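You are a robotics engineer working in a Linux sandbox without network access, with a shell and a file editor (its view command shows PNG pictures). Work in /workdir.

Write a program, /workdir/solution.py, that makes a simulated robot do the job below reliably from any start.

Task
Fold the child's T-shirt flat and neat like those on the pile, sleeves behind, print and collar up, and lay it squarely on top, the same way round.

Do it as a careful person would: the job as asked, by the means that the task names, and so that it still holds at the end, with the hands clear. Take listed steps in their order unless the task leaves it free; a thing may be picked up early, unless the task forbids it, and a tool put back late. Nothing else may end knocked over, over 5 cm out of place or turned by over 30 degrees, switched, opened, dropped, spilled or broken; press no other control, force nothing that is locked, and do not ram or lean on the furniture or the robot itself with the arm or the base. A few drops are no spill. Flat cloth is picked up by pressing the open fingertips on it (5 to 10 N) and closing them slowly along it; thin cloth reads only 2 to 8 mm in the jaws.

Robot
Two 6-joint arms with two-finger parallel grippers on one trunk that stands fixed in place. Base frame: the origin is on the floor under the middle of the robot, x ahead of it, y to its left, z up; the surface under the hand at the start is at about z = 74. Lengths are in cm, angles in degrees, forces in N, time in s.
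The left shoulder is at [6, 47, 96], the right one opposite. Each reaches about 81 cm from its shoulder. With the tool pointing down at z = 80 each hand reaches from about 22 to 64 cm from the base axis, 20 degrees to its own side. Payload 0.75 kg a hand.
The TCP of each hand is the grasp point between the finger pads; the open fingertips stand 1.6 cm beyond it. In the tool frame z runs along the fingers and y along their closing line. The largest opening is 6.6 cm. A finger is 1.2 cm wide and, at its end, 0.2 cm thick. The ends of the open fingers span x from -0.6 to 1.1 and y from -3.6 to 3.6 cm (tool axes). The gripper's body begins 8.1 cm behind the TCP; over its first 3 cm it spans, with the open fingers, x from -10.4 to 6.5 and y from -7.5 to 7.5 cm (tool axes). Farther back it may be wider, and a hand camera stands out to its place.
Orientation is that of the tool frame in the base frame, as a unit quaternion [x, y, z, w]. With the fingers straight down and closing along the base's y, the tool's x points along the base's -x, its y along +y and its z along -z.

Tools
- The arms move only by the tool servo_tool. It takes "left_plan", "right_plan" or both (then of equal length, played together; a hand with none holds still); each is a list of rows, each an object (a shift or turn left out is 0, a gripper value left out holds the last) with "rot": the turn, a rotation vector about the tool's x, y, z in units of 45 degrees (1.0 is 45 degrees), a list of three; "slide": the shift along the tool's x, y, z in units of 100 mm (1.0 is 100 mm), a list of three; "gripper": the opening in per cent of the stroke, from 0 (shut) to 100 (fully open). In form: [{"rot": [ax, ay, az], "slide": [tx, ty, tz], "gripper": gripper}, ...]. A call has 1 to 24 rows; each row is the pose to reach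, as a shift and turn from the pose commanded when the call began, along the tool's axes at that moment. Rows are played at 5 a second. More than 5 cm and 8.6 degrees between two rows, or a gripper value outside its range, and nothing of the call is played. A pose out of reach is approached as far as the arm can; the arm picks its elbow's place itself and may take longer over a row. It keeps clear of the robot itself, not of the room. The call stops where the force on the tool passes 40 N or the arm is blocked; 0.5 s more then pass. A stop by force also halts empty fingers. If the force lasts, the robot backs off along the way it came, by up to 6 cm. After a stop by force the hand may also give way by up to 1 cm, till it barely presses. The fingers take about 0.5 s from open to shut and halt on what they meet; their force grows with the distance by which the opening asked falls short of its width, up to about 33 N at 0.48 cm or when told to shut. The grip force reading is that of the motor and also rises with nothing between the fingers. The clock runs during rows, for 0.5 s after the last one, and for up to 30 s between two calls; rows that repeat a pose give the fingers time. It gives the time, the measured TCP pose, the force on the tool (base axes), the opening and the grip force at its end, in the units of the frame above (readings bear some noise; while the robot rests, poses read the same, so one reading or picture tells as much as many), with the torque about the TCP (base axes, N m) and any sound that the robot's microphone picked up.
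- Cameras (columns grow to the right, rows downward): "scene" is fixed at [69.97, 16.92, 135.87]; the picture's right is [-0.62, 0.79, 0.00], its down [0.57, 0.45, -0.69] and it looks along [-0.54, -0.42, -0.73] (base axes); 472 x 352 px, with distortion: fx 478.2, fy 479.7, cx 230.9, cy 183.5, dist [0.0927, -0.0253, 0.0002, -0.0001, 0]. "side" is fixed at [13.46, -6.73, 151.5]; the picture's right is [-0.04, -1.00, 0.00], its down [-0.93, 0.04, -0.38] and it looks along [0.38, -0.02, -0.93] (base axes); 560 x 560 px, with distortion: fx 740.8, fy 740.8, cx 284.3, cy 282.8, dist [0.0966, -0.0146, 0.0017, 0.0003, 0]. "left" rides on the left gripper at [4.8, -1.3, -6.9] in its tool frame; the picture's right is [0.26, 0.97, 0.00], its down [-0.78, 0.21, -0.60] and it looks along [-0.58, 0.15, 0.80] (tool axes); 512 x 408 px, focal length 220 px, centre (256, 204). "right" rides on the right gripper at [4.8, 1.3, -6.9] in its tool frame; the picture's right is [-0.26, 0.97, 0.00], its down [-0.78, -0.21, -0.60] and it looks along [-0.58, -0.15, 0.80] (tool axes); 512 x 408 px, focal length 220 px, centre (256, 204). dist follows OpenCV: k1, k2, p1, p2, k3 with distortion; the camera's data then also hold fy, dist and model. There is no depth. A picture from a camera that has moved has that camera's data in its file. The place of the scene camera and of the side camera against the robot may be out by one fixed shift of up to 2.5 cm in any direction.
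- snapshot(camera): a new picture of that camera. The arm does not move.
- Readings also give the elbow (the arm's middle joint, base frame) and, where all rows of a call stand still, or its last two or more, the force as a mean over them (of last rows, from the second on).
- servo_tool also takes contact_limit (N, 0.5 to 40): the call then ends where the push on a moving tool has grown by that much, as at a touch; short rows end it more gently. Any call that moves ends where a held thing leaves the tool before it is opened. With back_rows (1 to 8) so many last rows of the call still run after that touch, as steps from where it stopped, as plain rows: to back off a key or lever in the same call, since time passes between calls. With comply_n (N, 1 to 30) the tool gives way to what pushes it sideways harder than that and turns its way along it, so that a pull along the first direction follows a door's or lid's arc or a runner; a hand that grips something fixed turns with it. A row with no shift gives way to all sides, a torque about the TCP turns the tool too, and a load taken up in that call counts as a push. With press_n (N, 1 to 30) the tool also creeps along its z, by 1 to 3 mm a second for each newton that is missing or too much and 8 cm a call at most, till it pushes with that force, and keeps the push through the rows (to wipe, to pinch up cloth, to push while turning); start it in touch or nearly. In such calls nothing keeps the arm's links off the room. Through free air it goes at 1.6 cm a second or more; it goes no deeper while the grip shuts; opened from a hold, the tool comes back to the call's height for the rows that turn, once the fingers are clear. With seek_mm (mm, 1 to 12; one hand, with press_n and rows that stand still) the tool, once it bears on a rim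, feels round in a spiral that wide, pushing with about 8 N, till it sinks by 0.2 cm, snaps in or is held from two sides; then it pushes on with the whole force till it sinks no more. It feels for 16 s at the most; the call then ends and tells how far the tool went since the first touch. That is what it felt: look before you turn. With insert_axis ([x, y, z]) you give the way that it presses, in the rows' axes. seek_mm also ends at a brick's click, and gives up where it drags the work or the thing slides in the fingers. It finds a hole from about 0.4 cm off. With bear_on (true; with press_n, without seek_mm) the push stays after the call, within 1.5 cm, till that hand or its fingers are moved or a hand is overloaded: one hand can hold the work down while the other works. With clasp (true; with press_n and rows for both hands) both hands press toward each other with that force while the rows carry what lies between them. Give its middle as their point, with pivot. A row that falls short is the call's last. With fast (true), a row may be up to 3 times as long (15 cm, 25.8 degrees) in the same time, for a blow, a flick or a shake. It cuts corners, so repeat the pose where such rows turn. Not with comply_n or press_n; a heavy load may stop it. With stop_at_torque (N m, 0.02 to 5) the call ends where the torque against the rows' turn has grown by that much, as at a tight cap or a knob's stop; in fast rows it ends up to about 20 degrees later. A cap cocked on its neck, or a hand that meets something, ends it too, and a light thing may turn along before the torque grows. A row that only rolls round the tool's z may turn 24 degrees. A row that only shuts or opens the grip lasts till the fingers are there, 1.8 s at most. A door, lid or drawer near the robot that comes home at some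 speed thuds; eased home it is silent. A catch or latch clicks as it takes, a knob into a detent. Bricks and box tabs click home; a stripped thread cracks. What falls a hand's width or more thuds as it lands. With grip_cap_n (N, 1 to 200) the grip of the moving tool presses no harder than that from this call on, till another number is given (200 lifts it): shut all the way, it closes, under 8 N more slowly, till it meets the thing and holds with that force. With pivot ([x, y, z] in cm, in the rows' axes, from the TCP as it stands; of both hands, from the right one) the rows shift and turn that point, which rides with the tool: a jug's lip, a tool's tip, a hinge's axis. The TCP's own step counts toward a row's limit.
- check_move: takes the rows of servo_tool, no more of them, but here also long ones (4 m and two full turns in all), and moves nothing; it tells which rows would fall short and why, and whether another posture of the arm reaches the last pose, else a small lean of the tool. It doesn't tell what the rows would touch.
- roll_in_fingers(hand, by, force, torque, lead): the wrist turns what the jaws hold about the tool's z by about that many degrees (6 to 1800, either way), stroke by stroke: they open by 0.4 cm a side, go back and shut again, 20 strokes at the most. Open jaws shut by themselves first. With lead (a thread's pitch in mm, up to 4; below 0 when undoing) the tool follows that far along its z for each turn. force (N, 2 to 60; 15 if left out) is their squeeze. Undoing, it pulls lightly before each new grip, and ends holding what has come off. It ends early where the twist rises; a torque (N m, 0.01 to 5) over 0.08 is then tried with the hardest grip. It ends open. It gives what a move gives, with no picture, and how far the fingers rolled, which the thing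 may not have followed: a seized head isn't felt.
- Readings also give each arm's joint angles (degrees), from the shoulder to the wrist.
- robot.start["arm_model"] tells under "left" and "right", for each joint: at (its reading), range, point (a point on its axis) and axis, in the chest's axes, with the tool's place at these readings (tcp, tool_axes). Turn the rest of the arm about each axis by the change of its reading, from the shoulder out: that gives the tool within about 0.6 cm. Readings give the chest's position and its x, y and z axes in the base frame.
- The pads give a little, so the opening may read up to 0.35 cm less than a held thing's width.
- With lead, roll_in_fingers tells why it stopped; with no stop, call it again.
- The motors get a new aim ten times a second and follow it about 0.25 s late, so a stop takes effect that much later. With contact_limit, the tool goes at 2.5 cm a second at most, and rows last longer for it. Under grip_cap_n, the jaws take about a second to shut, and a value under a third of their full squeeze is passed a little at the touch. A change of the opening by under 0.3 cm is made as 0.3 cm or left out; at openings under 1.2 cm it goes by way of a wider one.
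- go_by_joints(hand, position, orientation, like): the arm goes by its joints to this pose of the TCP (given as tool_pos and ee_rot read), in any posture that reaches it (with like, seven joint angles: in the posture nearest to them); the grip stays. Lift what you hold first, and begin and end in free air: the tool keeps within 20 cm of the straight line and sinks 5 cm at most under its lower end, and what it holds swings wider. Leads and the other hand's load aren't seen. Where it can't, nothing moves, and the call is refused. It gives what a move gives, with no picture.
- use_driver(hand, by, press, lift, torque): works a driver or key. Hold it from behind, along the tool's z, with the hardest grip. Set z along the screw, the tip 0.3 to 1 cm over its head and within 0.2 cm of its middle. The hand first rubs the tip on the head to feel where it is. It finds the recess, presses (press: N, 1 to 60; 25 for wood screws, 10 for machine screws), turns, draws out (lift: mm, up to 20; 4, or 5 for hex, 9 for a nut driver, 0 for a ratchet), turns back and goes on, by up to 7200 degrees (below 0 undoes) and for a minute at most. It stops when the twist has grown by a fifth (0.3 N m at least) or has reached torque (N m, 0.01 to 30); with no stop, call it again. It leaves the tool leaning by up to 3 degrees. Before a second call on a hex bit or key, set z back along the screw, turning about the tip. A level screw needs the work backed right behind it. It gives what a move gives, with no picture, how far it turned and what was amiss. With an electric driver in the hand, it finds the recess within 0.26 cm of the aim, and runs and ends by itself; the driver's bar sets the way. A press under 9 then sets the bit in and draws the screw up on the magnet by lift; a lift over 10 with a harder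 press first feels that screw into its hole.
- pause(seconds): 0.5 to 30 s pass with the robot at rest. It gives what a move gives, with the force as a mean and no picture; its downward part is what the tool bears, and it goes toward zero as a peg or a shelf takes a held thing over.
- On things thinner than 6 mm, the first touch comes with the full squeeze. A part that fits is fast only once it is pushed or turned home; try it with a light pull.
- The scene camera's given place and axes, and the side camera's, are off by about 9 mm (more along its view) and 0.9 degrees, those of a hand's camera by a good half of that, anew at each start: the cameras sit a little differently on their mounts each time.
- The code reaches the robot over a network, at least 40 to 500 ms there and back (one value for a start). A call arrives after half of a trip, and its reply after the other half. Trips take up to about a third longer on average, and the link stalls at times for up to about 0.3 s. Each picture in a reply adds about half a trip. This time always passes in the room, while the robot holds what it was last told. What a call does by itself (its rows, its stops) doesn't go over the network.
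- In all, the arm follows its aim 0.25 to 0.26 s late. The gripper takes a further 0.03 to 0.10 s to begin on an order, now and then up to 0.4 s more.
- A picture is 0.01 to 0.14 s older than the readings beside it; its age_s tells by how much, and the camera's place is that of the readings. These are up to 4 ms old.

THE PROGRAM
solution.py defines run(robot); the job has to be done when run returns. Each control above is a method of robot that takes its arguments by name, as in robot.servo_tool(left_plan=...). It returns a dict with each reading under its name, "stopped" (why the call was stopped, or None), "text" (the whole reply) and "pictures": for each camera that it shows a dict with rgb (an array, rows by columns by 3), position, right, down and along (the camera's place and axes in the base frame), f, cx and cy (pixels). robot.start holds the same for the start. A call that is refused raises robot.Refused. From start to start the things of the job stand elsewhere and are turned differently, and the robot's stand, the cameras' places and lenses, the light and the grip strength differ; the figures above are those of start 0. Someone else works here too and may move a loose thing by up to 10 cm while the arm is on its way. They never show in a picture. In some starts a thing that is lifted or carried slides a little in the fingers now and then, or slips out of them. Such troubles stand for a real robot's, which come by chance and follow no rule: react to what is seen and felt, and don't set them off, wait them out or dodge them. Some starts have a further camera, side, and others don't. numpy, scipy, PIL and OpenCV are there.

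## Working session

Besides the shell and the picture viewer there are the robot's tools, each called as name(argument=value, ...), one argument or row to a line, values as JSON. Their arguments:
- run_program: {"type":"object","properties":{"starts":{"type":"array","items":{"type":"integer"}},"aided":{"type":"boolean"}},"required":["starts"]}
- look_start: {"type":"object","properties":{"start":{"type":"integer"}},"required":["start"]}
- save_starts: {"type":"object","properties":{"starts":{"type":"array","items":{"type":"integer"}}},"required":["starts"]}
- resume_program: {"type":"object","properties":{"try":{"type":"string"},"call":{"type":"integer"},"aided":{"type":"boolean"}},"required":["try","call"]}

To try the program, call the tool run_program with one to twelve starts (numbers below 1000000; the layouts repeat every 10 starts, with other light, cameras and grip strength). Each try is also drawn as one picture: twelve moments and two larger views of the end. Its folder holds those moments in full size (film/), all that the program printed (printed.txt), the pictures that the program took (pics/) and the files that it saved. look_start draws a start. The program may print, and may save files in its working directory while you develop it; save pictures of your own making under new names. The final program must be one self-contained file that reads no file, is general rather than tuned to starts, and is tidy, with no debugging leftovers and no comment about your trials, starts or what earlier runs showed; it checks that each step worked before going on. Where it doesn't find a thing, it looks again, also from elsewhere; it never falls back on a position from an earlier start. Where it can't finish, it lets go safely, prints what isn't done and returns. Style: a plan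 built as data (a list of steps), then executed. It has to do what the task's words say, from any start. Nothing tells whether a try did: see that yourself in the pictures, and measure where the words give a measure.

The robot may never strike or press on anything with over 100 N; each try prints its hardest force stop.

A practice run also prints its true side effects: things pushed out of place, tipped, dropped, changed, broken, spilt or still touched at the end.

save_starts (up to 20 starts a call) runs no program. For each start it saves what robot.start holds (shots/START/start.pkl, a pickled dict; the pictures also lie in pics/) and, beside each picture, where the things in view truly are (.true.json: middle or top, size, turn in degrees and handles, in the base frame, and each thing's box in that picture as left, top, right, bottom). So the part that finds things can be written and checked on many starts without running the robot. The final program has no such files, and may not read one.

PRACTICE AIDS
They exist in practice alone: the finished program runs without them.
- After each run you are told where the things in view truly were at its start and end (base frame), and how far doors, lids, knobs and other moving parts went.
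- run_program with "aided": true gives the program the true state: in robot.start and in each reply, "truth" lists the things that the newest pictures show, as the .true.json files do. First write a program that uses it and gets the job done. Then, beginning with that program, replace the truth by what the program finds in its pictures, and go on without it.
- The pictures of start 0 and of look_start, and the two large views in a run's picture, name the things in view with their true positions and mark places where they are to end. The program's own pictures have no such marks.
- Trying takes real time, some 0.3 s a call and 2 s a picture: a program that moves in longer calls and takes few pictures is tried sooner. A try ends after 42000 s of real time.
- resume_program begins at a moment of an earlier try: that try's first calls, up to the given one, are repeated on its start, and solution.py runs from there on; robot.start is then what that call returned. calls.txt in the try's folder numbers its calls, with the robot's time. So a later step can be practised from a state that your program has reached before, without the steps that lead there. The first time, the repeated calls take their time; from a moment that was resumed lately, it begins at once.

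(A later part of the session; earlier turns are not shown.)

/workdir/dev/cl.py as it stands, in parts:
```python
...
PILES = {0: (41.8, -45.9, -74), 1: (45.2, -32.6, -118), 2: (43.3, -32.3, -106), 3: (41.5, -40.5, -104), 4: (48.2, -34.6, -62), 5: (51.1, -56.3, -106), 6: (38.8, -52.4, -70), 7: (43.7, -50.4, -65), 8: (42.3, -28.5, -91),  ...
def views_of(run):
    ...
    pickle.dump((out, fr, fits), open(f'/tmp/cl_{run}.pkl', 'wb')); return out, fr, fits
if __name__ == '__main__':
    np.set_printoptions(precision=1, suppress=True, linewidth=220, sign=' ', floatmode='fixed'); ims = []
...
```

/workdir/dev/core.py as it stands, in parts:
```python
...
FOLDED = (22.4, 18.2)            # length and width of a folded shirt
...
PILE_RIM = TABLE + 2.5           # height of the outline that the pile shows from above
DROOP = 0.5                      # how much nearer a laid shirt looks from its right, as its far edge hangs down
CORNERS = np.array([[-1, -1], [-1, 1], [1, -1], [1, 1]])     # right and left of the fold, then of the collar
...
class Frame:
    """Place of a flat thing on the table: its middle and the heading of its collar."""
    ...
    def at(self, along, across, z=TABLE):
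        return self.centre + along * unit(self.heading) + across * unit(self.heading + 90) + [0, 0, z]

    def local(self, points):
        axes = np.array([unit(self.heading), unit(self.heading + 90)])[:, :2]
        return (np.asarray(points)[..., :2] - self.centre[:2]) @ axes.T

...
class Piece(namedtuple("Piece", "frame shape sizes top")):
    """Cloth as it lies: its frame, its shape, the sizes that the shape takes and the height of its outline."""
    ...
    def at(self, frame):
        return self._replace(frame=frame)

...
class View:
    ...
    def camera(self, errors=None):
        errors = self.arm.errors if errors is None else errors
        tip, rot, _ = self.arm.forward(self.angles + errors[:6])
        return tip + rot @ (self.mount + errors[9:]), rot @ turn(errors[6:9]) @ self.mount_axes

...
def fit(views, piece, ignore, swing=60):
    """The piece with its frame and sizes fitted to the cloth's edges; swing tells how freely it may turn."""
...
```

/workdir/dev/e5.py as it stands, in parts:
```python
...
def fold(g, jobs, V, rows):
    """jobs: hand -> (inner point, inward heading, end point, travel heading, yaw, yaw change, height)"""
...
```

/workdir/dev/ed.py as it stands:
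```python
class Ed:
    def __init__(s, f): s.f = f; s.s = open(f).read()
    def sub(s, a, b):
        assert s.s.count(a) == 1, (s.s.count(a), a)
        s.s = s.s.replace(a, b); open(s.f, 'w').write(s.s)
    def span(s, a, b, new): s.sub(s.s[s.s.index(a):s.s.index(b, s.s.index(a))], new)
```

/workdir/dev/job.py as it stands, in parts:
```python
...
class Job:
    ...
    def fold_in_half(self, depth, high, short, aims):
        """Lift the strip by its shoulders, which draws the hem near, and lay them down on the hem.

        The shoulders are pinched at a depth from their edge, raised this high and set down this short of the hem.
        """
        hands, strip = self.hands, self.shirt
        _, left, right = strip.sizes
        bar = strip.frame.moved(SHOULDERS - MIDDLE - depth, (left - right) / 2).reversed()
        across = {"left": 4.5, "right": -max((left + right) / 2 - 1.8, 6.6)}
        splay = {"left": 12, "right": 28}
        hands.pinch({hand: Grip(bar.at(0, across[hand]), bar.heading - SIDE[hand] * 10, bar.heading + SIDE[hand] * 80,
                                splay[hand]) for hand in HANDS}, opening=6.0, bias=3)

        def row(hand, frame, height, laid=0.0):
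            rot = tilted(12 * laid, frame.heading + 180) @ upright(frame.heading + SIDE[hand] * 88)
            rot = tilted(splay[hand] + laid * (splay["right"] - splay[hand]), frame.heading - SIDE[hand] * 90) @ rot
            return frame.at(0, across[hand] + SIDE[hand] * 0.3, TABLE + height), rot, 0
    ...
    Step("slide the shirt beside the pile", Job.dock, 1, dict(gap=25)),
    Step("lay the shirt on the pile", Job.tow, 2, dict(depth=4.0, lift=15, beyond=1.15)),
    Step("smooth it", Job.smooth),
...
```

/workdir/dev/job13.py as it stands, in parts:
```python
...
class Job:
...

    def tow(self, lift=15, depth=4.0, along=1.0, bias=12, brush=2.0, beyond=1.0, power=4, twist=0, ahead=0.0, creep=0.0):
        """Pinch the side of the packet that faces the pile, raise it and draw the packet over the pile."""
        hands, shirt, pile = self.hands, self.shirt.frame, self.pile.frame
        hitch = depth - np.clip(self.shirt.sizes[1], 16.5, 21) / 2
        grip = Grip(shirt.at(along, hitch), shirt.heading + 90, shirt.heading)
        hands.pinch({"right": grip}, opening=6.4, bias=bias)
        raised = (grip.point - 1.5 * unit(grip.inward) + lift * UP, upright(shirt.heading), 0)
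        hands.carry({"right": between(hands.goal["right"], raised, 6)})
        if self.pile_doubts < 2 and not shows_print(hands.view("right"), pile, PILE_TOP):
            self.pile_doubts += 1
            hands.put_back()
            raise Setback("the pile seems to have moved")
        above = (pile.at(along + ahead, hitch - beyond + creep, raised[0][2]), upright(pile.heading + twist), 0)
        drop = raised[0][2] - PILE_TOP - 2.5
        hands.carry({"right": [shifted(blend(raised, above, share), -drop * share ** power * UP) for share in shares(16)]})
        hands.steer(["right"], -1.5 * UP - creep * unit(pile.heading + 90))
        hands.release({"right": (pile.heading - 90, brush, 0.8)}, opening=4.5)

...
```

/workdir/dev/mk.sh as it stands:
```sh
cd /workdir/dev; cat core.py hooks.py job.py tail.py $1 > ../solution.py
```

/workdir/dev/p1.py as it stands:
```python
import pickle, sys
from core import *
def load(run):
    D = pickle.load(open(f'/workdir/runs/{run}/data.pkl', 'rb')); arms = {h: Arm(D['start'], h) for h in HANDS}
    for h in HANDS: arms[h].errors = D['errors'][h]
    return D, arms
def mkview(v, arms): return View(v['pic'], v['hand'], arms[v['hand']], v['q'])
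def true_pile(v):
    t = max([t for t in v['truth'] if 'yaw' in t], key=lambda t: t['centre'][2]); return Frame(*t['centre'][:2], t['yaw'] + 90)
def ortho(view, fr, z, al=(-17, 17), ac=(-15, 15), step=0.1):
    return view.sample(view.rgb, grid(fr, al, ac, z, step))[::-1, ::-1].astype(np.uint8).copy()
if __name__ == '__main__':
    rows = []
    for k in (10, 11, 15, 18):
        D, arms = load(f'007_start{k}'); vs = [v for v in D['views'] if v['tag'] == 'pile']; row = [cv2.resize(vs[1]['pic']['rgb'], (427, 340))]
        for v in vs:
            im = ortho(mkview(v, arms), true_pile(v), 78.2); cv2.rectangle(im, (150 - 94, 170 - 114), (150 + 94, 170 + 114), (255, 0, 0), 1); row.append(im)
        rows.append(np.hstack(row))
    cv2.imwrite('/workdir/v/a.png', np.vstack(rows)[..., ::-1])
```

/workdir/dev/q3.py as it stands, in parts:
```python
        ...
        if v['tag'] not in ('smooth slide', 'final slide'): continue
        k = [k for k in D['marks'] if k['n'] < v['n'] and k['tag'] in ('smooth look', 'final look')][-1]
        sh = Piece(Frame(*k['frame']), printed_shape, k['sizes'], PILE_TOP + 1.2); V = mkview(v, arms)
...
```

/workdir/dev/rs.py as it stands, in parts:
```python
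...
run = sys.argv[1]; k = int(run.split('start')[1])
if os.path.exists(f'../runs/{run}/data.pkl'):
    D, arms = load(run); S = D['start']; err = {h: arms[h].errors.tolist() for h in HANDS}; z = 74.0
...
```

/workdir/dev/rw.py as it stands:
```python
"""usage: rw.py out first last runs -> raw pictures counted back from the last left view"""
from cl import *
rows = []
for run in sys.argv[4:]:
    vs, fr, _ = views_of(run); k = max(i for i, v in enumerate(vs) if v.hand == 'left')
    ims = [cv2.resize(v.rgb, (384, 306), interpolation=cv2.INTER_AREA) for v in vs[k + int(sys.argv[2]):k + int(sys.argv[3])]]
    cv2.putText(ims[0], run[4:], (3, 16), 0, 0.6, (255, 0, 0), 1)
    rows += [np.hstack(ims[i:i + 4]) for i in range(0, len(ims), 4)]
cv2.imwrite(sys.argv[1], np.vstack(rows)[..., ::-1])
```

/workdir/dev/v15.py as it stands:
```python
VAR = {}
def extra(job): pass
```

View /tmp/b.png

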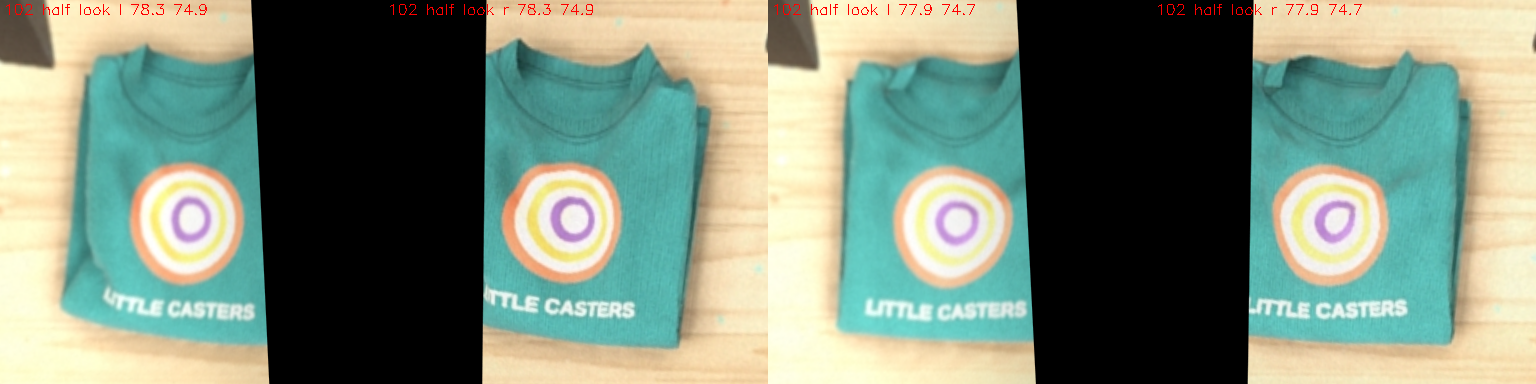

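```bash
cd /workdir/dev && python3 - <<'E'
from ed import Ed
e = Ed('job.py'); e.sub('"left": 4.5', '"left": 3.7'); e.sub('beyond=1.15', 'beyond=1.0')
e.sub('''        The shoulders are pinched at a depth from their edge, raised this high and set down this short of the hem.
''', '''        The shoulders are pinched at a depth from their edge, raised this high and set down this short of the hem.
        The left hand pinches well inside, where it keeps the upper sleeve from sagging into the fold.
''')
e = Ed('core.py'); e.sub('DROOP = 0.5 ', 'DROOP = 0.4 ')
E
sh mk.sh v15.py; python3 fake.py 0 2 5 8; cat core.py job.py > ../solution.py; cp ../solution.py clean_019.py; diff clean_015.py clean_019.py
```

```text
start 0
  time 175 ['The shirt lies folded on the pile.\n']
start 2
  time 174 ['The shirt lies folded on the pile.\n']
start 5
  time 177 ['The shirt lies folded on the pile.\n']
start 8
  time 175 ['The shirt lies folded on the pile.\n']
38c38
< DROOP = 0.5                      # how much nearer a laid shirt looks from its right, as its far edge hangs down
---
> DROOP = 0.4                      # how much nearer a laid shirt looks from its right, as its far edge hangs down
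885a886
>         The left hand pinches well inside, where it keeps the upper sleeve from sagging into the fold.
890c891
<         across = {"left": 4.5, "right": -max((left + right) / 2 - 1.8, 6.6)}
---
>         across = {"left": 3.7, "right": -max((left + right) / 2 - 1.8, 6.6)}
1024c1025
<     Step("lay the shirt on the pile", Job.tow, 2, dict(depth=4.0, lift=15, beyond=1.15)),
---
>     Step("lay the shirt on the pile", Job.tow, 2, dict(depth=4.0, lift=15, beyond=1.0)),
```

run_program(
  starts=[120,121,122,125,128,129,131,132,138,141,142,148],
  aided=false,
)

```text
start 120: the program ran to its end; ended at 237 s after 127 calls; force stops 0; side effects: none; picture: runs/019_start120/film.png
truly, at the start (base frame, cm): teal class t-shirt middle [42.6, -0.9, 74.2], its own corners (two of the hem, then the upper outer ends) [[20.0, -18.2, 74.2], [19.0, 15.1, 74.2], [53.3, 24.7, 74.3], [54.8, -25.8, 74.3]], the middle of its top edge [62.9, -0.3, 74.2], 100% lying open; folded class t-shirt middle [41.8, -45.9, 77.1], turned -74.0 degrees; folded class t-shirt middle [42.8, -44.7, 75.0], turned -77.0 degrees
truly, at the end (base frame, cm): teal class t-shirt middle [41.3, -45.8, 79.2], its own corners (two of the hem, then the upper outer ends) [[48.0, -38.4, 79.2], [49.3, -48.4, 79.1], [43.8, -42.4, 79.2], [47.8, -45.6, 78.7]], the middle of its top edge [53.0, -44.0, 78.3], 32% lying open
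The shirt lies folded on the pile.

start 121: the program ran to its end; ended at 218 s after 135 calls; force stops 0; side effects: none; picture: runs/019_start121/film.png
truly, at the start (base frame, cm): teal class t-shirt middle [42.3, 14.7, 74.2], its own corners (two of the hem, then the upper outer ends) [[19.4, -2.3, 74.2], [18.9, 31.0, 74.2], [53.3, 40.1, 74.2], [54.2, -10.3, 74.3]], the middle of its top edge [62.6, 15.1, 74.2], 100% lying open; folded class t-shirt middle [45.2, -32.6, 77.1], turned -118.0 degrees; folded class t-shirt middle [46.1, -32.3, 75.0], turned -121.0 degrees
truly, at the end (base frame, cm): teal class t-shirt middle [43.6, -32.5, 79.3], its own corners (two of the hem, then the upper outer ends) [[53.3, -34.4, 79.1], [49.2, -38.9, 79.0], [48.6, -29.6, 79.7], [44.9, -38.1, 79.1]], the middle of its top edge [53.5, -37.8, 78.3], 28% lying open; folded class t-shirt middle [45.2, -32.7, 77.1], turned -118.0 degrees; folded class t-shirt middle [46.1, -32.3, 75.0], turned -121.0 degrees
The shirt lies folded on the pile.

start 122: the program ran to its end; ended at 199 s after 127 calls; force stops 0; side effects: none; picture: runs/019_start122/film.png
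truly, at the start (base frame, cm): teal class t-shirt middle [48.4, 10.5, 74.2], its own corners (two of the hem, then the upper outer ends) [[26.3, -7.4, 74.2], [24.3, 25.8, 74.2], [58.4, 36.4, 74.3], [61.3, -14.0, 74.3]], the middle of its top edge [68.7, 11.7, 74.2], 100% lying open; folded class t-shirt middle [43.3, -32.3, 77.1], turned -106.0 degrees; folded class t-shirt middle [44.3, -32.2, 75.0], turned -109.0 degrees
truly, at the end (base frame, cm): teal class t-shirt middle [42.7, -31.8, 79.3], its own corners (two of the hem, then the upper outer ends) [[52.5, -31.3, 79.5], [50.0, -38.5, 79.1], [46.5, -28.8, 79.5], [47.5, -34.1, 78.7]], the middle of its top edge [53.3, -35.1, 78.3], 29% lying open; folded class t-shirt middle [43.3, -32.4, 77.1], turned -107.0 degrees; folded class t-shirt middle [44.3, -32.2, 75.0], turned -109.0 degrees
The shirt lies folded on the pile.

start 125: the program ran to its end; ended at 207 s after 119 calls; force stops 0; side effects: none; picture: runs/019_start125/film.png
truly, at the start (base frame, cm): teal class t-shirt middle [43.8, -12.1, 74.2], its own corners (two of the hem, then the upper outer ends) [[22.1, -30.6, 74.2], [19.4, 2.5, 74.2], [53.2, 13.9, 74.3], [57.3, -36.4, 74.3]], the middle of its top edge [64.0, -10.5, 74.2], 100% lying open; folded class t-shirt middle [51.1, -56.3, 77.1], turned -106.0 degrees; folded class t-shirt middle [52.1, -56.2, 75.0], turned -108.0 degrees
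truly, at the end (base frame, cm): teal class t-shirt middle [49.2, -55.9, 79.4], its own corners (two of the hem, then the upper outer ends) [[59.5, -54.9, 79.2], [56.1, -63.1, 78.8], [52.5, -52.3, 79.5], [54.4, -56.6, 78.6]], the middle of its top edge [59.8, -59.2, 78.3], 28% lying open; folded class t-shirt middle [51.1, -56.3, 77.1], turned -106.0 degrees; folded class t-shirt middle [52.1, -56.2, 75.0], turned -108.0 degrees
The shirt lies folded on the pile.

start 128: the program ran to its end; ended at 225 s after 127 calls; force stops 0; side effects: none; picture: runs/019_start128/film.png
truly, at the start (base frame, cm): teal class t-shirt middle [48.7, 9.4, 74.2], its own corners (two of the hem, then the upper outer ends) [[22.2, -1.1, 74.2], [30.2, 31.2, 74.2], [65.9, 31.2, 74.3], [53.8, -17.8, 74.3]], the middle of its top edge [68.4, 4.6, 74.2], 100% lying open; folded class t-shirt middle [42.3, -28.5, 77.1], turned -91.0 degrees; folded class t-shirt middle [43.3, -28.3, 75.0], turned -94.0 degrees
truly, at the end (base frame, cm): teal class t-shirt middle [41.8, -28.2, 79.2], its own corners (two of the hem, then the upper outer ends) [[50.9, -23.5, 79.2], [49.4, -31.9, 79.0], [44.7, -24.9, 79.3], [45.3, -31.9, 79.7]], the middle of its top edge [53.1, -29.0, 78.3], 29% lying open; folded class t-shirt middle [42.2, -28.5, 77.1], turned -91.0 degrees; folded class t-shirt middle [43.3, -28.3, 75.0], turned -94.0 degrees
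The shirt lies folded on the pile.

start 129: the program ran to its end; ended at 195 s after 119 calls; force stops 0; side effects: none; picture: runs/019_start129/film.png
truly, at the start (base frame, cm): teal class t-shirt middle [43.3, 3.6, 74.2], its own corners (two of the hem, then the upper outer ends) [[20.5, -13.4, 74.2], [19.9, 19.9, 74.2], [54.4, 29.0, 74.3], [55.2, -21.4, 74.3]], the middle of its top edge [63.6, 4.0, 74.2], 100% lying open; folded class t-shirt middle [39.6, -35.3, 77.1], turned -72.0 degrees; folded class t-shirt middle [40.5, -34.2, 75.0], turned -75.0 degrees
truly, at the end (base frame, cm): teal class t-shirt middle [38.7, -36.0, 79.3], its own corners (two of the hem, then the upper outer ends) [[45.4, -30.1, 79.2], [46.7, -38.0, 79.1], [39.9, -32.2, 79.8], [44.3, -38.3, 78.9]], the middle of its top edge [49.4, -32.4, 78.3], 29% lying open; folded class t-shirt middle [39.6, -35.3, 77.1], turned -72.0 degrees; folded class t-shirt middle [40.5, -34.2, 75.0], turned -75.0 degrees
The shirt lies folded on the pile.

start 131: the program ran to its end; ended at 229 s after 123 calls; force stops 0; side effects: none; picture: runs/019_start131/film.png
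truly, at the start (base frame, cm): teal class t-shirt middle [42.3, 14.7, 74.2], its own corners (two of the hem, then the upper outer ends) [[19.4, -2.3, 74.2], [18.9, 31.0, 74.2], [53.3, 40.1, 74.2], [54.2, -10.3, 74.3]], the middle of its top edge [62.6, 15.0, 74.2], 100% lying open; folded class t-shirt middle [45.2, -32.6, 77.1], turned -118.0 degrees; folded class t-shirt middle [46.1, -32.3, 75.0], turned -121.0 degrees
truly, at the end (base frame, cm): teal class t-shirt middle [51.6, -16.1, 76.3], its own corners (two of the hem, then the upper outer ends) [[59.4, -20.3, 75.0], [56.5, -22.3, 76.6], [54.5, -15.4, 75.3], [55.1, -20.8, 75.5]], the middle of its top edge [59.9, -19.6, 76.8], 17% lying open; folded class t-shirt middle [45.2, -32.6, 77.1], turned -118.0 degrees; folded class t-shirt middle [46.1, -32.3, 75.0], turned -121.0 degrees
Trying again to lay the shirt on the pile: the pile seems to have moved.
Giving up: the shirt is out of shape or out of sight.
Not done: lay the shirt on the pile; smooth it; square it up.

start 132: the program ran to its end; ended at 226 s after 127 calls; force stops 0; side effects: none; picture: runs/019_start132/film.png
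truly, at the start (base frame, cm): teal class t-shirt middle [48.4, 10.5, 74.2], its own corners (two of the hem, then the upper outer ends) [[26.3, -7.4, 74.2], [24.3, 25.8, 74.2], [58.4, 36.4, 74.3], [61.3, -14.0, 74.3]], the middle of its top edge [68.7, 11.7, 74.2], 100% lying open; folded class t-shirt middle [43.3, -32.3, 77.1], turned -106.0 degrees; folded class t-shirt middle [44.3, -32.2, 75.0], turned -109.0 degrees
truly, at the end (base frame, cm): teal class t-shirt middle [42.6, -32.1, 79.3], its own corners (two of the hem, then the upper outer ends) [[53.0, -31.2, 79.0], [49.4, -38.4, 79.2], [47.0, -29.4, 79.6], [45.7, -37.9, 79.3]], the middle of its top edge [53.1, -35.4, 78.3], 29% lying open; folded class t-shirt middle [43.3, -32.4, 77.1], turned -107.0 degrees; folded class t-shirt middle [44.3, -32.2, 75.0], turned -109.0 degrees
The shirt lies folded on the pile.

start 138: the program ran to its end; ended at 225 s after 119 calls; force stops 0; side effects: none; picture: runs/019_start138/film.png
truly, at the start (base frame, cm): teal class t-shirt middle [48.7, 9.4, 74.2], its own corners (two of the hem, then the upper outer ends) [[22.2, -1.1, 74.2], [30.2, 31.2, 74.2], [65.9, 31.2, 74.3], [53.8, -17.8, 74.3]], the middle of its top edge [68.4, 4.6, 74.2], 100% lying open; folded class t-shirt middle [42.3, -28.5, 77.1], turned -91.0 degrees; folded class t-shirt middle [43.3, -28.3, 75.0], turned -94.0 degrees
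truly, at the end (base frame, cm): teal class t-shirt middle [41.0, -28.3, 79.3], its own corners (two of the hem, then the upper outer ends) [[50.9, -24.1, 79.5], [48.9, -32.2, 79.8], [44.2, -23.6, 80.1], [44.3, -33.9, 79.5]], the middle of its top edge [51.9, -30.0, 78.3], 29% lying open; folded class t-shirt middle [42.3, -28.5, 77.1], turned -91.0 degrees; folded class t-shirt middle [43.3, -28.3, 75.0], turned -94.0 degrees
The shirt lies folded on the pile.

start 141: the program ran to its end; ended at 226 s after 143 calls; force stops 0; side effects: none; picture: runs/019_start141/film.png
truly, at the start (base frame, cm): teal class t-shirt middle [42.3, 14.7, 74.2], its own corners (two of the hem, then the upper outer ends) [[19.4, -2.3, 74.2], [18.9, 31.0, 74.2], [53.3, 40.1, 74.2], [54.2, -10.3, 74.3]], the middle of its top edge [62.6, 15.0, 74.2], 100% lying open; folded class t-shirt middle [45.2, -32.6, 77.1], turned -118.0 degrees; folded class t-shirt middle [46.1, -32.3, 75.0], turned -121.0 degrees
truly, at the end (base frame, cm): teal class t-shirt middle [44.6, -32.2, 79.4], its own corners (two of the hem, then the upper outer ends) [[54.4, -33.6, 79.3], [50.3, -38.7, 78.7], [49.6, -29.3, 79.6], [47.1, -36.8, 79.4]], the middle of its top edge [54.6, -37.1, 78.3], 28% lying open; folded class t-shirt middle [45.2, -32.6, 77.1], turned -118.0 degrees; folded class t-shirt middle [46.1, -32.3, 75.0], turned -121.0 degrees
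The shirt lies folded on the pile.

start 142: the program ran to its end; ended at 222 s after 119 calls; force stops 0; side effects: none; picture: runs/019_start142/film.png
truly, at the start (base frame, cm): teal class t-shirt middle [48.4, 10.5, 74.2], its own corners (two of the hem, then the upper outer ends) [[26.3, -7.4, 74.2], [24.3, 25.8, 74.2], [58.4, 36.4, 74.3], [61.3, -14.0, 74.3]], the middle of its top edge [68.7, 11.7, 74.2], 100% lying open; folded class t-shirt middle [43.3, -32.3, 77.1], turned -106.0 degrees; folded class t-shirt middle [44.3, -32.2, 75.0], turned -109.0 degrees
truly, at the end (base frame, cm): teal class t-shirt middle [41.6, -32.2, 79.3], its own corners (two of the hem, then the upper outer ends) [[51.4, -32.3, 79.2], [47.8, -38.9, 79.0], [46.4, -29.8, 79.5], [43.1, -37.3, 78.9]], the middle of its top edge [52.0, -36.2, 78.3], 28% lying open; folded class t-shirt middle [44.3, -32.2, 75.0], turned -109.0 degrees
The shirt lies folded on the pile.

start 148: the program ran to its end; ended at 204 s after 119 calls; force stops 0; side effects: none; picture: runs/019_start148/film.png
truly, at the start (base frame, cm): teal class t-shirt middle [48.7, 9.4, 74.2], its own corners (two of the hem, then the upper outer ends) [[22.2, -1.1, 74.2], [30.2, 31.2, 74.2], [65.9, 31.2, 74.3], [53.8, -17.8, 74.3]], the middle of its top edge [68.4, 4.6, 74.2], 100% lying open; folded class t-shirt middle [42.3, -28.5, 77.1], turned -91.0 degrees; folded class t-shirt middle [43.3, -28.3, 75.0], turned -94.0 degrees
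truly, at the end (base frame, cm): teal class t-shirt middle [40.8, -28.8, 79.3], its own corners (two of the hem, then the upper outer ends) [[49.6, -25.0, 79.2], [48.2, -32.7, 79.2], [44.3, -25.0, 79.5], [44.0, -33.2, 79.1]], the middle of its top edge [51.8, -29.6, 78.3], 29% lying open; folded class t-shirt middle [42.3, -28.5, 77.1], turned -91.0 degrees; folded class t-shirt middle [43.3, -28.3, 75.0], turned -94.0 degrees
The shirt lies folded on the pile.
```

save_starts(
  starts=[120,121,122,125,128,129,131,132,138,141,142,148],
)

```text
shots/120: start.pkl, pics/000_scene.true.json, pics/000_right.true.json, pics/000_left.true.json, pics/000_side.true.json
shots/121: start.pkl, pics/000_scene.true.json, pics/000_right.true.json, pics/000_left.true.json, pics/000_side.true.json
shots/122: start.pkl, pics/000_scene.true.json, pics/000_right.true.json, pics/000_left.true.json, pics/000_side.true.json
shots/125: start.pkl, pics/000_scene.true.json, pics/000_right.true.json, pics/000_left.true.json, pics/000_side.true.json
shots/128: start.pkl, pics/000_scene.true.json, pics/000_right.true.json, pics/000_left.true.json, pics/000_side.true.json
shots/129: start.pkl, pics/000_scene.true.json, pics/000_right.true.json, pics/000_left.true.json, pics/000_side.true.json
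shots/131: start.pkl, pics/000_scene.true.json, pics/000_right.true.json, pics/000_left.true.json, pics/000_side.true.json
shots/132: start.pkl, pics/000_scene.true.json, pics/000_right.true.json, pics/000_left.true.json, pics/000_side.true.json
shots/138: start.pkl, pics/000_scene.true.json, pics/000_right.true.json, pics/000_left.true.json, pics/000_side.true.json
shots/141: start.pkl, pics/000_scene.true.json, pics/000_right.true.json, pics/000_left.true.json, pics/000_side.true.json
shots/142: start.pkl, pics/000_scene.true.json, pics/000_right.true.json, pics/000_left.true.json, pics/000_side.true.json
shots/148: start.pkl, pics/000_scene.true.json, pics/000_right.true.json, pics/000_left.true.json, pics/000_side.true.json
```

```bash
cd /workdir/dev && ls ../runs/019_start131/pics | grep png | tail -16 | tr '\n' ' '; python3 cl.py /tmp/a.png $(ls ../runs | grep ^019_); python3 rw.py /tmp/b.png 0 0 2>/dev/null; python3 - <<'E'
import glob, cv2, numpy as np
fs = sorted(glob.glob('/workdir/runs/019_start131/pics/*t.png')); fs = [f for f in fs if 100 < int(f.split('/')[-1][:3])][:9]
ims = [cv2.putText(cv2.imread(f), f.split('/')[-1], (3, 16), 0, 0.6, (0, 0, 255), 1) for f in fs]
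cv2.imwrite('/tmp/b.png', np.vstack([np.hstack(ims[i:i + 3]) for i in range(0, 9, 3)]))
E
```

```text
103_left.png 104_right.png 111_left.png 112_right.png 116_right.png 118_right.png 125_right.png 127_right.png 133_right.png 138_right.png 140_left.png 141_right.png 144_left.png 145_right.png 147_left.png 148_right.png start120 cal 0.95 middle [ 1.2  0.2] turn -1.2 size [ 23.2  19.9] outline along [-10.6  12.2] across [-10.1  11.3]
start121 cal 0.97 middle [-0.7 -0.4] turn 1.5 size [ 22.6  18.1] outline along [-12.3   9.9] across [-9.7  9.1]
start122 cal 0.96 middle [ 0.2  0.1] turn 0.6 size [ 22.6  18.9] outline along [-11.4  10.9] across [-9.5 10.0]
start125 cal 0.95 middle [-0.9  0.1] turn 1.0 size [ 22.3  18.7] outline along [-12.4   9.8] across [-9.4 10.1]
start128 cal 0.69 middle [ 0.8  0.5] turn -0.1 size [ 22.7  18.9] outline along [-10.8  11.3] across [-9.0 10.5]
start129 cal 0.76 middle [ 0.1 -0.1] turn 1.2 size [ 22.7  19.3] outline along [-11.4  11.2] across [-10.0  10.0]
start131 cal 0.97 middle [-1.9  0.7] turn 1.3 size [ 22.4  21.9] outline along [-12.6   8.9] across [-4.4 15.6]
start132 cal 0.95 middle [-0.1 -0.4] turn -2.3 size [ 22.1  18.7] outline along [-11.5  10.6] across [-10.2   9.3]
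start138 cal 0.73 middle [ 0.0  0.2] turn -1.7 size [ 22.6  18.8] outline along [-11.5  10.5] across [-9.9 10.5]
start141 cal 0.97 middle [-0.0  0.1] turn 1.2 size [ 22.4  18.1] outline along [-11.6  10.7] across [-9.2  9.6]
start142 cal 0.97 middle [-0.6 -0.6] turn -3.2 size [ 22.5  18.9] outline along [-12.3  10.3] across [-10.5   9.3]
start148 cal 0.73 middle [-0.1 -0.2] turn 1.2 size [ 22.4  19.1] outline along [-11.8  10.6] across [-9.8 10.0]
```

View /tmp/b.png

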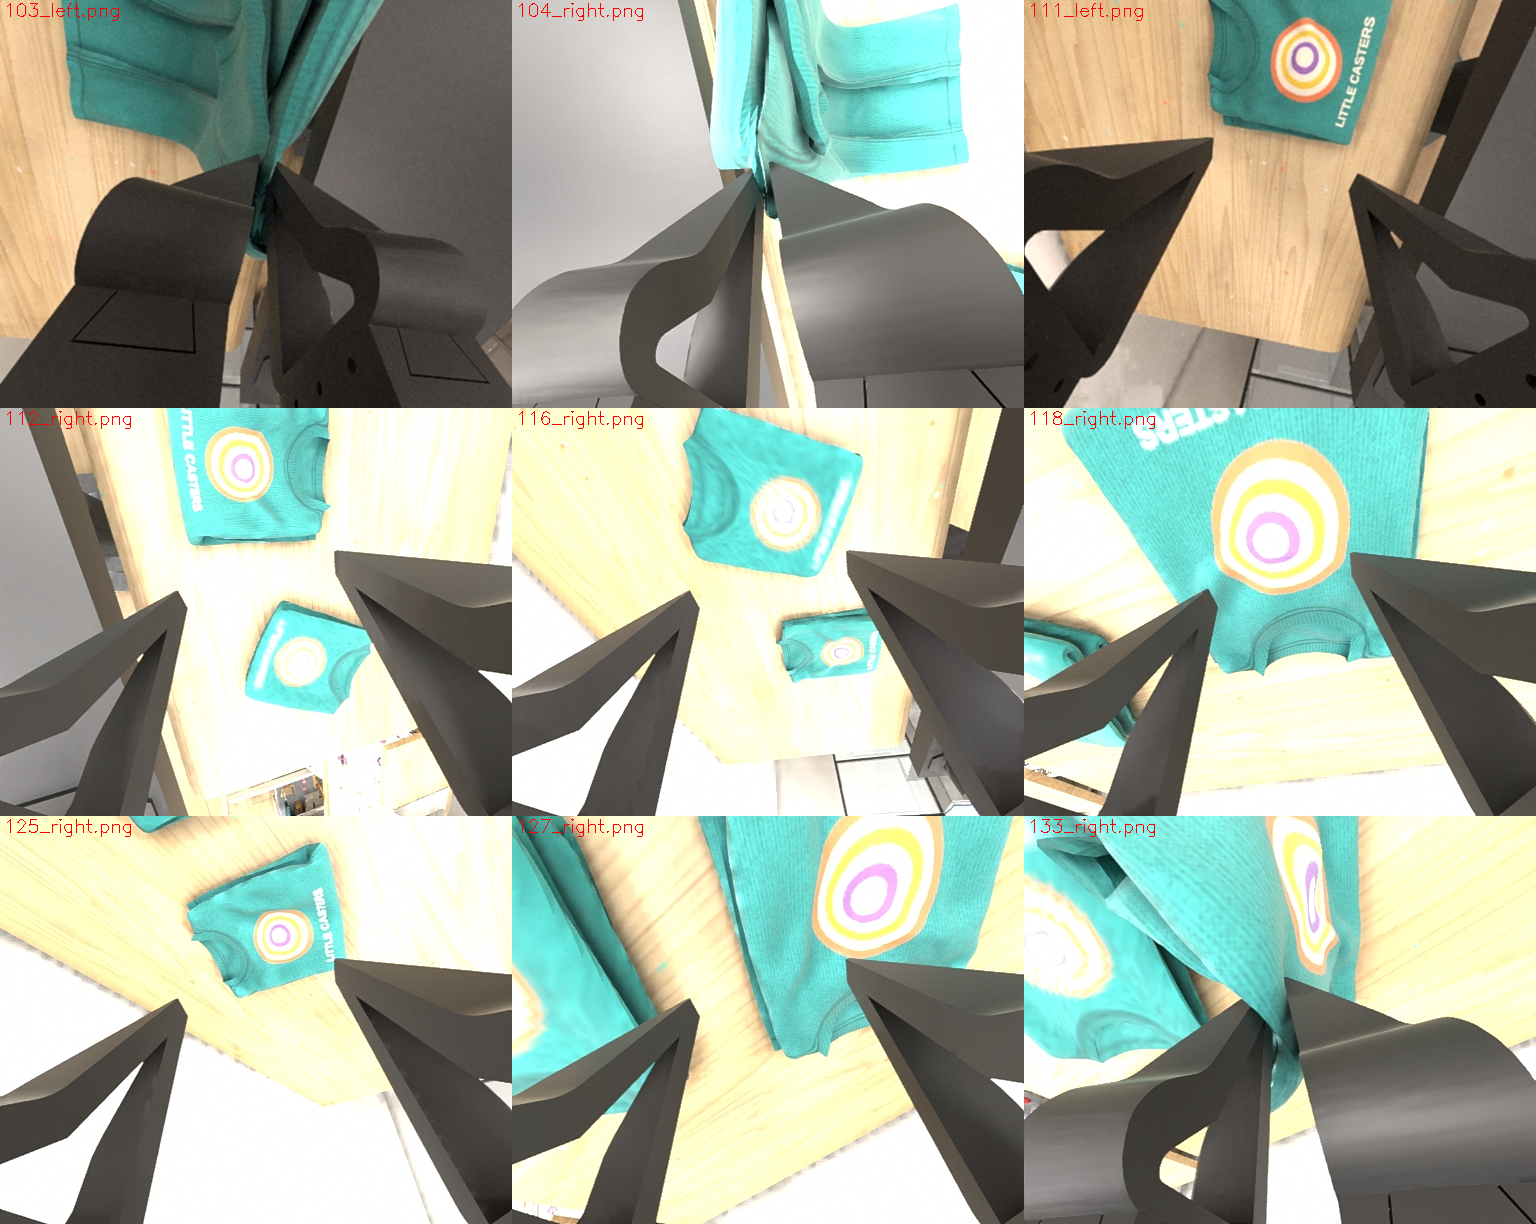

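View /tmp/a.png

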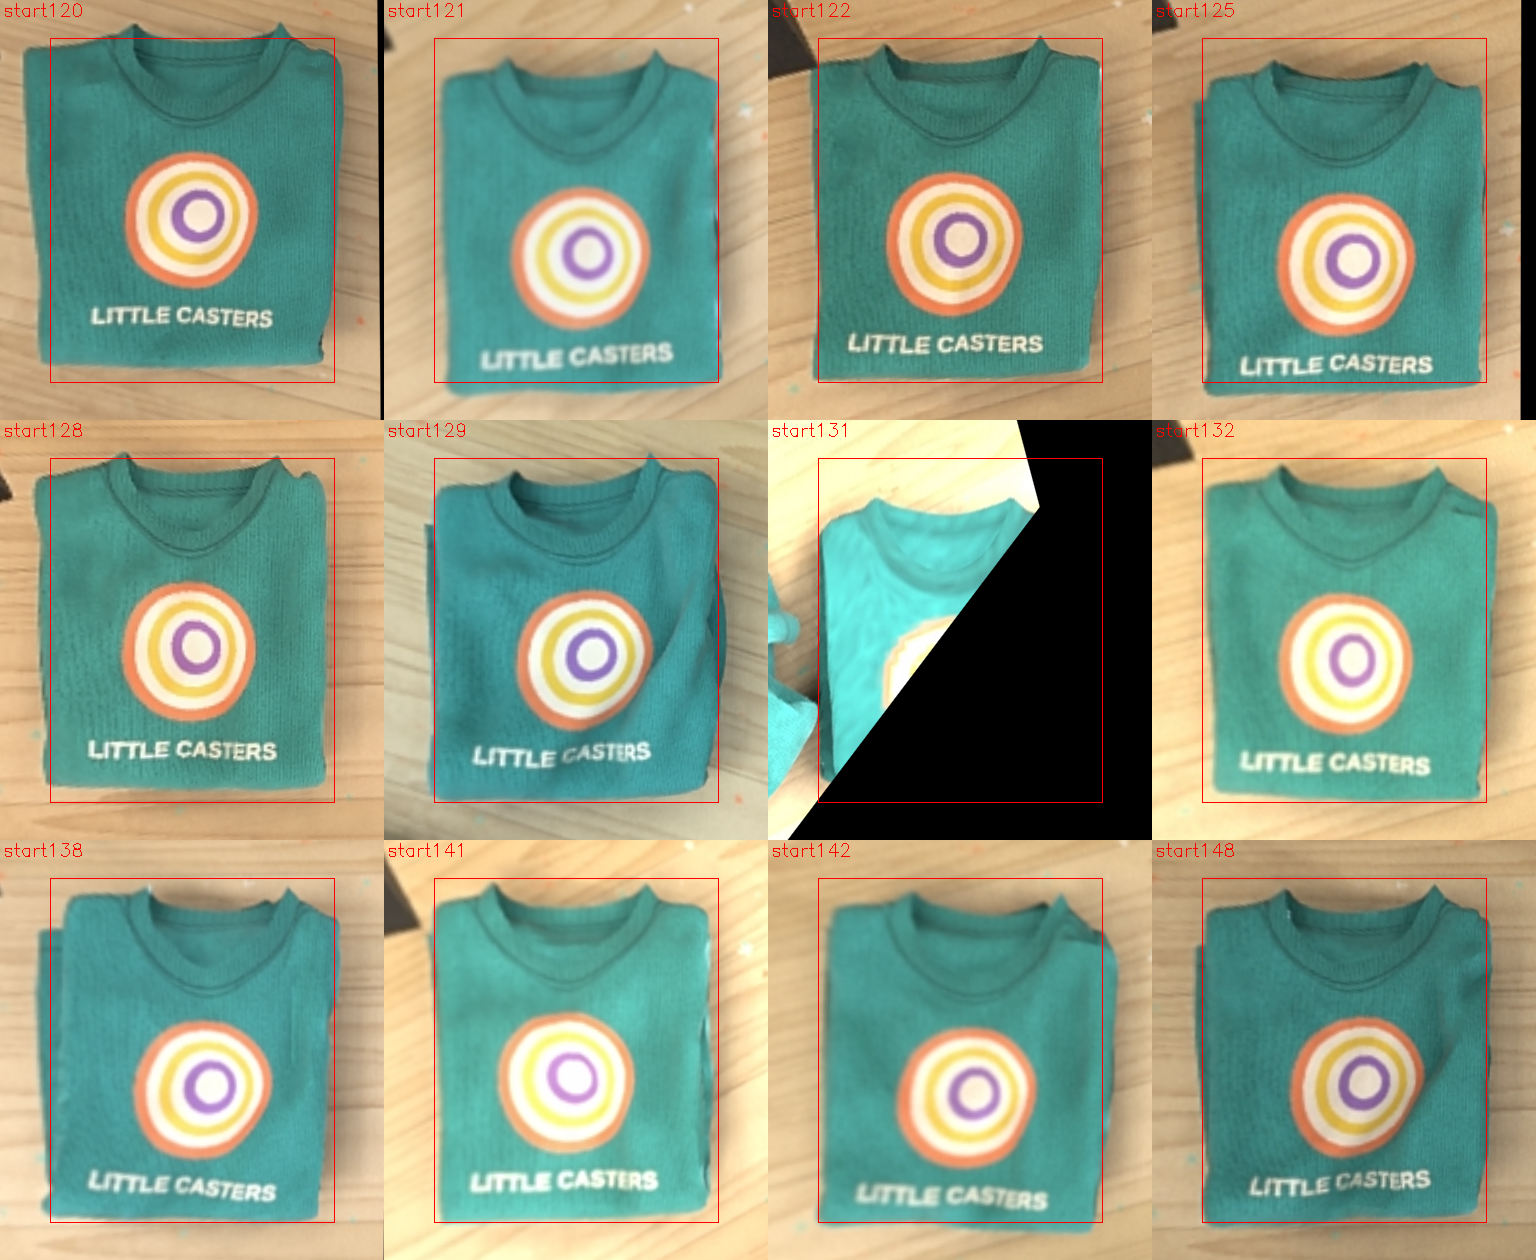

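```bash
cd /workdir/dev && cat > q5.py <<'E'
from cl import *
def laid_views(run):
    x, y, yaw = PILES[int(run[-1])]; pl = Frame(x, y, yaw + 90)
    if os.path.exists(f'../runs/{run}/data.pkl'):
        D, arms = load(run); return pl, [mkview(v, arms) for v in D['views'] if v['tag'] in ('smooth look', 'final look')]
    vs = views_of(run)[0]; k = max(i for i, v in enumerate(vs) if v.hand == 'left')
    return pl, [V for V in vs[k + 5:] if V.camera()[0][2] > 112 and pl.local(V.camera()[0])[1] < 8]
if __name__ == '__main__':
    ims = []
    for run in sys.argv[2:]:
        pl, vs = laid_views(run)
        if not vs: continue
        f = fit([vs[0]], Piece(pl, printed_shape, FOLDED, 79.4), nowhere).frame; c = pl.local(f.at(-7, -4.5))
        pair = [ortho(V, pl, 79.4, (-14, 14), (-12.8, 12.8), 0.1)[:280, :256].copy() for V in (vs[0], vs[1])]
        for d in (-2, 2): cv2.circle(pair[0], (int(128 - 10 * (c[1] + d)), int(140 - 10 * c[0])), 4, (255, 0, 0), -1)
        cv2.putText(pair[0], run[4:], (3, 16), 0, 0.6, (255, 0, 0), 1); ims.append(np.hstack(pair))
    ims += [np.zeros_like(ims[0])] * (-len(ims) % 3)
    cv2.imwrite(sys.argv[1], np.vstack([np.hstack(ims[i:i + 3]) for i in range(0, len(ims), 3)])[..., ::-1])
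E
python3 q5.py /tmp/b.png $(ls ../runs | grep ^019_ | grep -v 131) 015_start101
```

```text
(no output)
```

View /tmp/b.png

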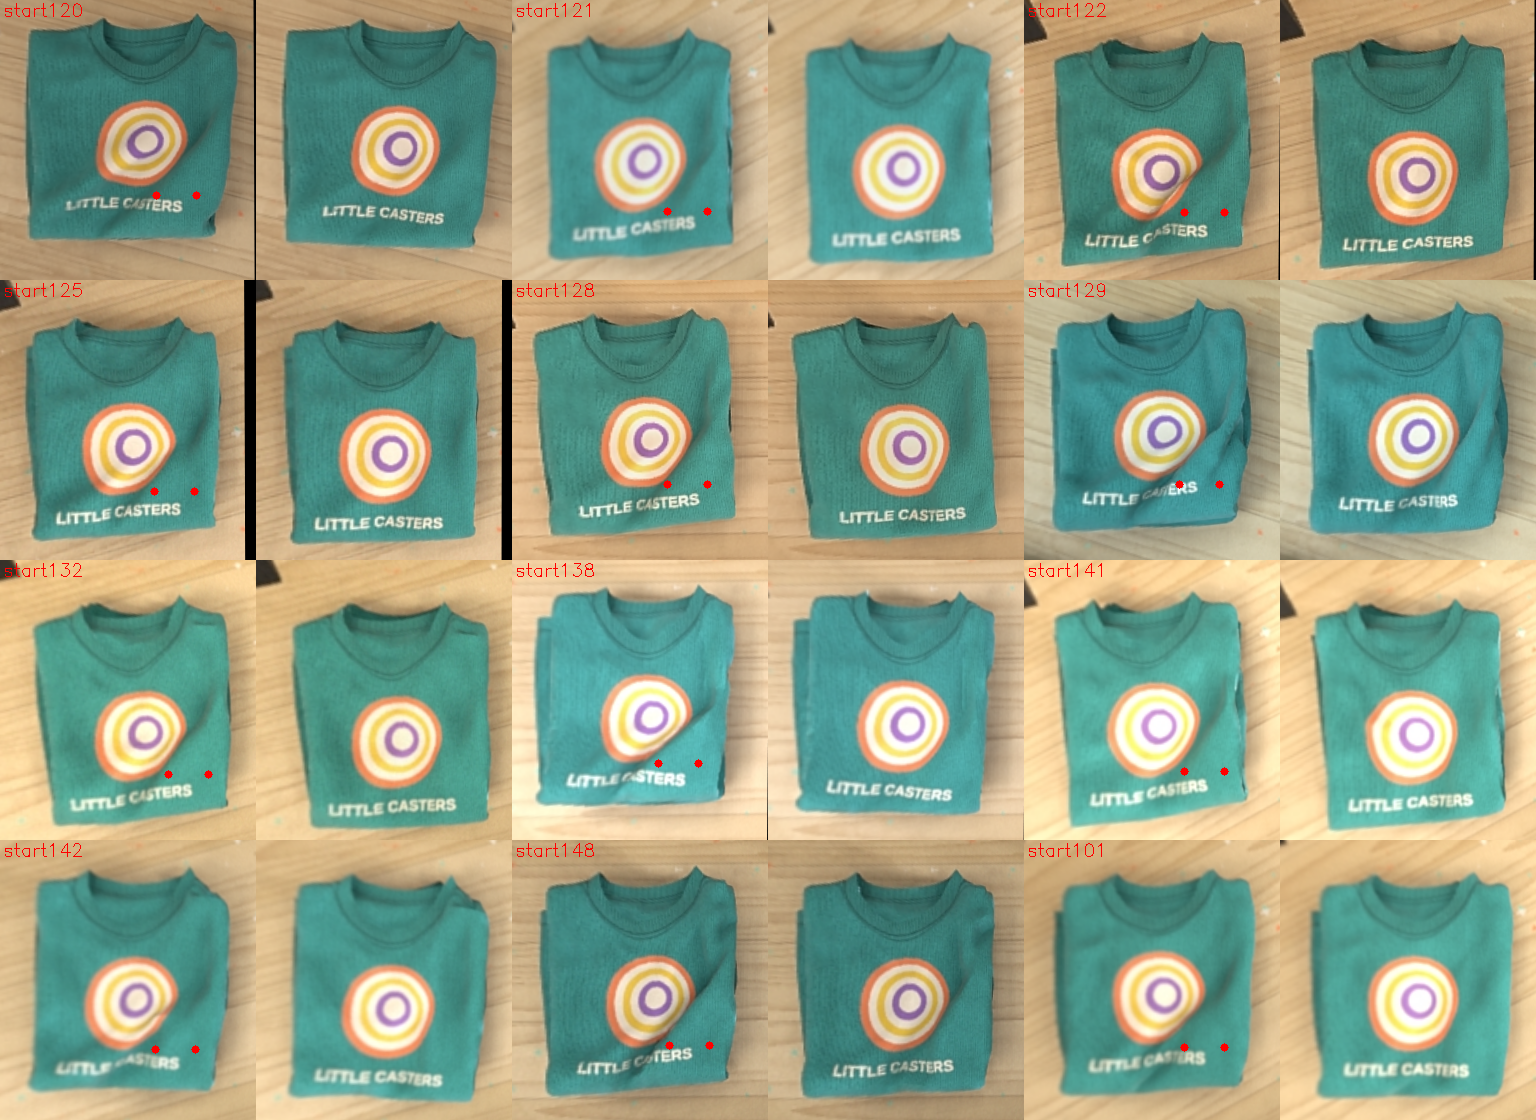

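save_starts(
  starts=[200,201,202,203,204,205,206,207,208,209,210,211,212,213,214,215,216,217,218,219],
)

```text
shots/200: start.pkl, pics/000_scene.true.json, pics/000_right.true.json, pics/000_left.true.json, pics/000_side.true.json
shots/201: start.pkl, pics/000_scene.true.json, pics/000_right.true.json, pics/000_left.true.json, pics/000_side.true.json
shots/202: start.pkl, pics/000_scene.true.json, pics/000_right.true.json, pics/000_left.true.json, pics/000_side.true.json
shots/203: start.pkl, pics/000_scene.true.json, pics/000_right.true.json, pics/000_left.true.json, pics/000_side.true.json
shots/204: start.pkl, pics/000_scene.true.json, pics/000_right.true.json, pics/000_left.true.json, pics/000_side.true.json
shots/205: start.pkl, pics/000_scene.true.json, pics/000_right.true.json, pics/000_left.true.json, pics/000_side.true.json
shots/206: start.pkl, pics/000_scene.true.json, pics/000_right.true.json, pics/000_left.true.json, pics/000_side.true.json
shots/207: start.pkl, pics/000_scene.true.json, pics/000_right.true.json, pics/000_left.true.json, pics/000_side.true.json
shots/208: start.pkl, pics/000_scene.true.json, pics/000_right.true.json, pics/000_left.true.json, pics/000_side.true.json
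shots/209: start.pkl, pics/000_scene.true.json, pics/000_right.true.json, pics/000_left.true.json, pics/000_side.true.json
shots/210: start.pkl, pics/000_scene.true.json, pics/000_right.true.json, pics/000_left.true.json, pics/000_side.true.json
shots/211: start.pkl, pics/000_scene.true.json, pics/000_right.true.json, pics/000_left.true.json, pics/000_side.true.json
shots/212: start.pkl, pics/000_scene.true.json, pics/000_right.true.json, pics/000_left.true.json, pics/000_side.true.json
shots/213: start.pkl, pics/000_scene.true.json, pics/000_right.true.json, pics/000_left.true.json, pics/000_side.true.json
shots/214: start.pkl, pics/000_scene.true.json, pics/000_right.true.json, pics/000_left.true.json, pics/000_side.true.json
shots/215: start.pkl, pics/000_scene.true.json, pics/000_right.true.json, pics/000_left.true.json, pics/000_side.true.json
shots/216: start.pkl, pics/000_scene.true.json, pics/000_right.true.json, pics/000_left.true.json, pics/000_side.true.json
shots/217: start.pkl, pics/000_scene.true.json, pics/000_right.true.json, pics/000_left.true.json, pics/000_side.true.json
shots/218: start.pkl, pics/000_scene.true.json, pics/000_right.true.json, pics/000_left.true.json, pics/000_side.true.json
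shots/219: start.pkl, pics/000_scene.true.json, pics/000_right.true.json, pics/000_left.true.json, pics/000_side.true.json
```

save_starts(
  starts=[220,221,222,223,224,225,226,227,228,229,230,231,232,233,234,235,236,237,238,239],
)

```text
shots/220: start.pkl, pics/000_scene.true.json, pics/000_right.true.json, pics/000_left.true.json, pics/000_side.true.json
shots/221: start.pkl, pics/000_scene.true.json, pics/000_right.true.json, pics/000_left.true.json, pics/000_side.true.json
shots/222: start.pkl, pics/000_scene.true.json, pics/000_right.true.json, pics/000_left.true.json, pics/000_side.true.json
shots/223: start.pkl, pics/000_scene.true.json, pics/000_right.true.json, pics/000_left.true.json, pics/000_side.true.json
shots/224: start.pkl, pics/000_scene.true.json, pics/000_right.true.json, pics/000_left.true.json, pics/000_side.true.json
shots/225: start.pkl, pics/000_scene.true.json, pics/000_right.true.json, pics/000_left.true.json, pics/000_side.true.json
shots/226: start.pkl, pics/000_scene.true.json, pics/000_right.true.json, pics/000_left.true.json, pics/000_side.true.json
shots/227: start.pkl, pics/000_scene.true.json, pics/000_right.true.json, pics/000_left.true.json, pics/000_side.true.json
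shots/228: start.pkl, pics/000_scene.true.json, pics/000_right.true.json, pics/000_left.true.json, pics/000_side.true.json
shots/229: start.pkl, pics/000_scene.true.json, pics/000_right.true.json, pics/000_left.true.json, pics/000_side.true.json
shots/230: start.pkl, pics/000_scene.true.json, pics/000_right.true.json, pics/000_left.true.json, pics/000_side.true.json
shots/231: start.pkl, pics/000_scene.true.json, pics/000_right.true.json, pics/000_left.true.json, pics/000_side.true.json
shots/232: start.pkl, pics/000_scene.true.json, pics/000_right.true.json, pics/000_left.true.json, pics/000_side.true.json
shots/233: start.pkl, pics/000_scene.true.json, pics/000_right.true.json, pics/000_left.true.json, pics/000_side.true.json
shots/234: start.pkl, pics/000_scene.true.json, pics/000_right.true.json, pics/000_left.true.json, pics/000_side.true.json
shots/235: start.pkl, pics/000_scene.true.json, pics/000_right.true.json, pics/000_left.true.json, pics/000_side.true.json
shots/236: start.pkl, pics/000_scene.true.json, pics/000_right.true.json, pics/000_left.true.json, pics/000_side.true.json
shots/237: start.pkl, pics/000_scene.true.json, pics/000_right.true.json, pics/000_left.true.json, pics/000_side.true.json
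shots/238: start.pkl, pics/000_scene.true.json, pics/000_right.true.json, pics/000_left.true.json, pics/000_side.true.json
shots/239: start.pkl, pics/000_scene.true.json, pics/000_right.true.json, pics/000_left.true.json, pics/000_side.true.json
```

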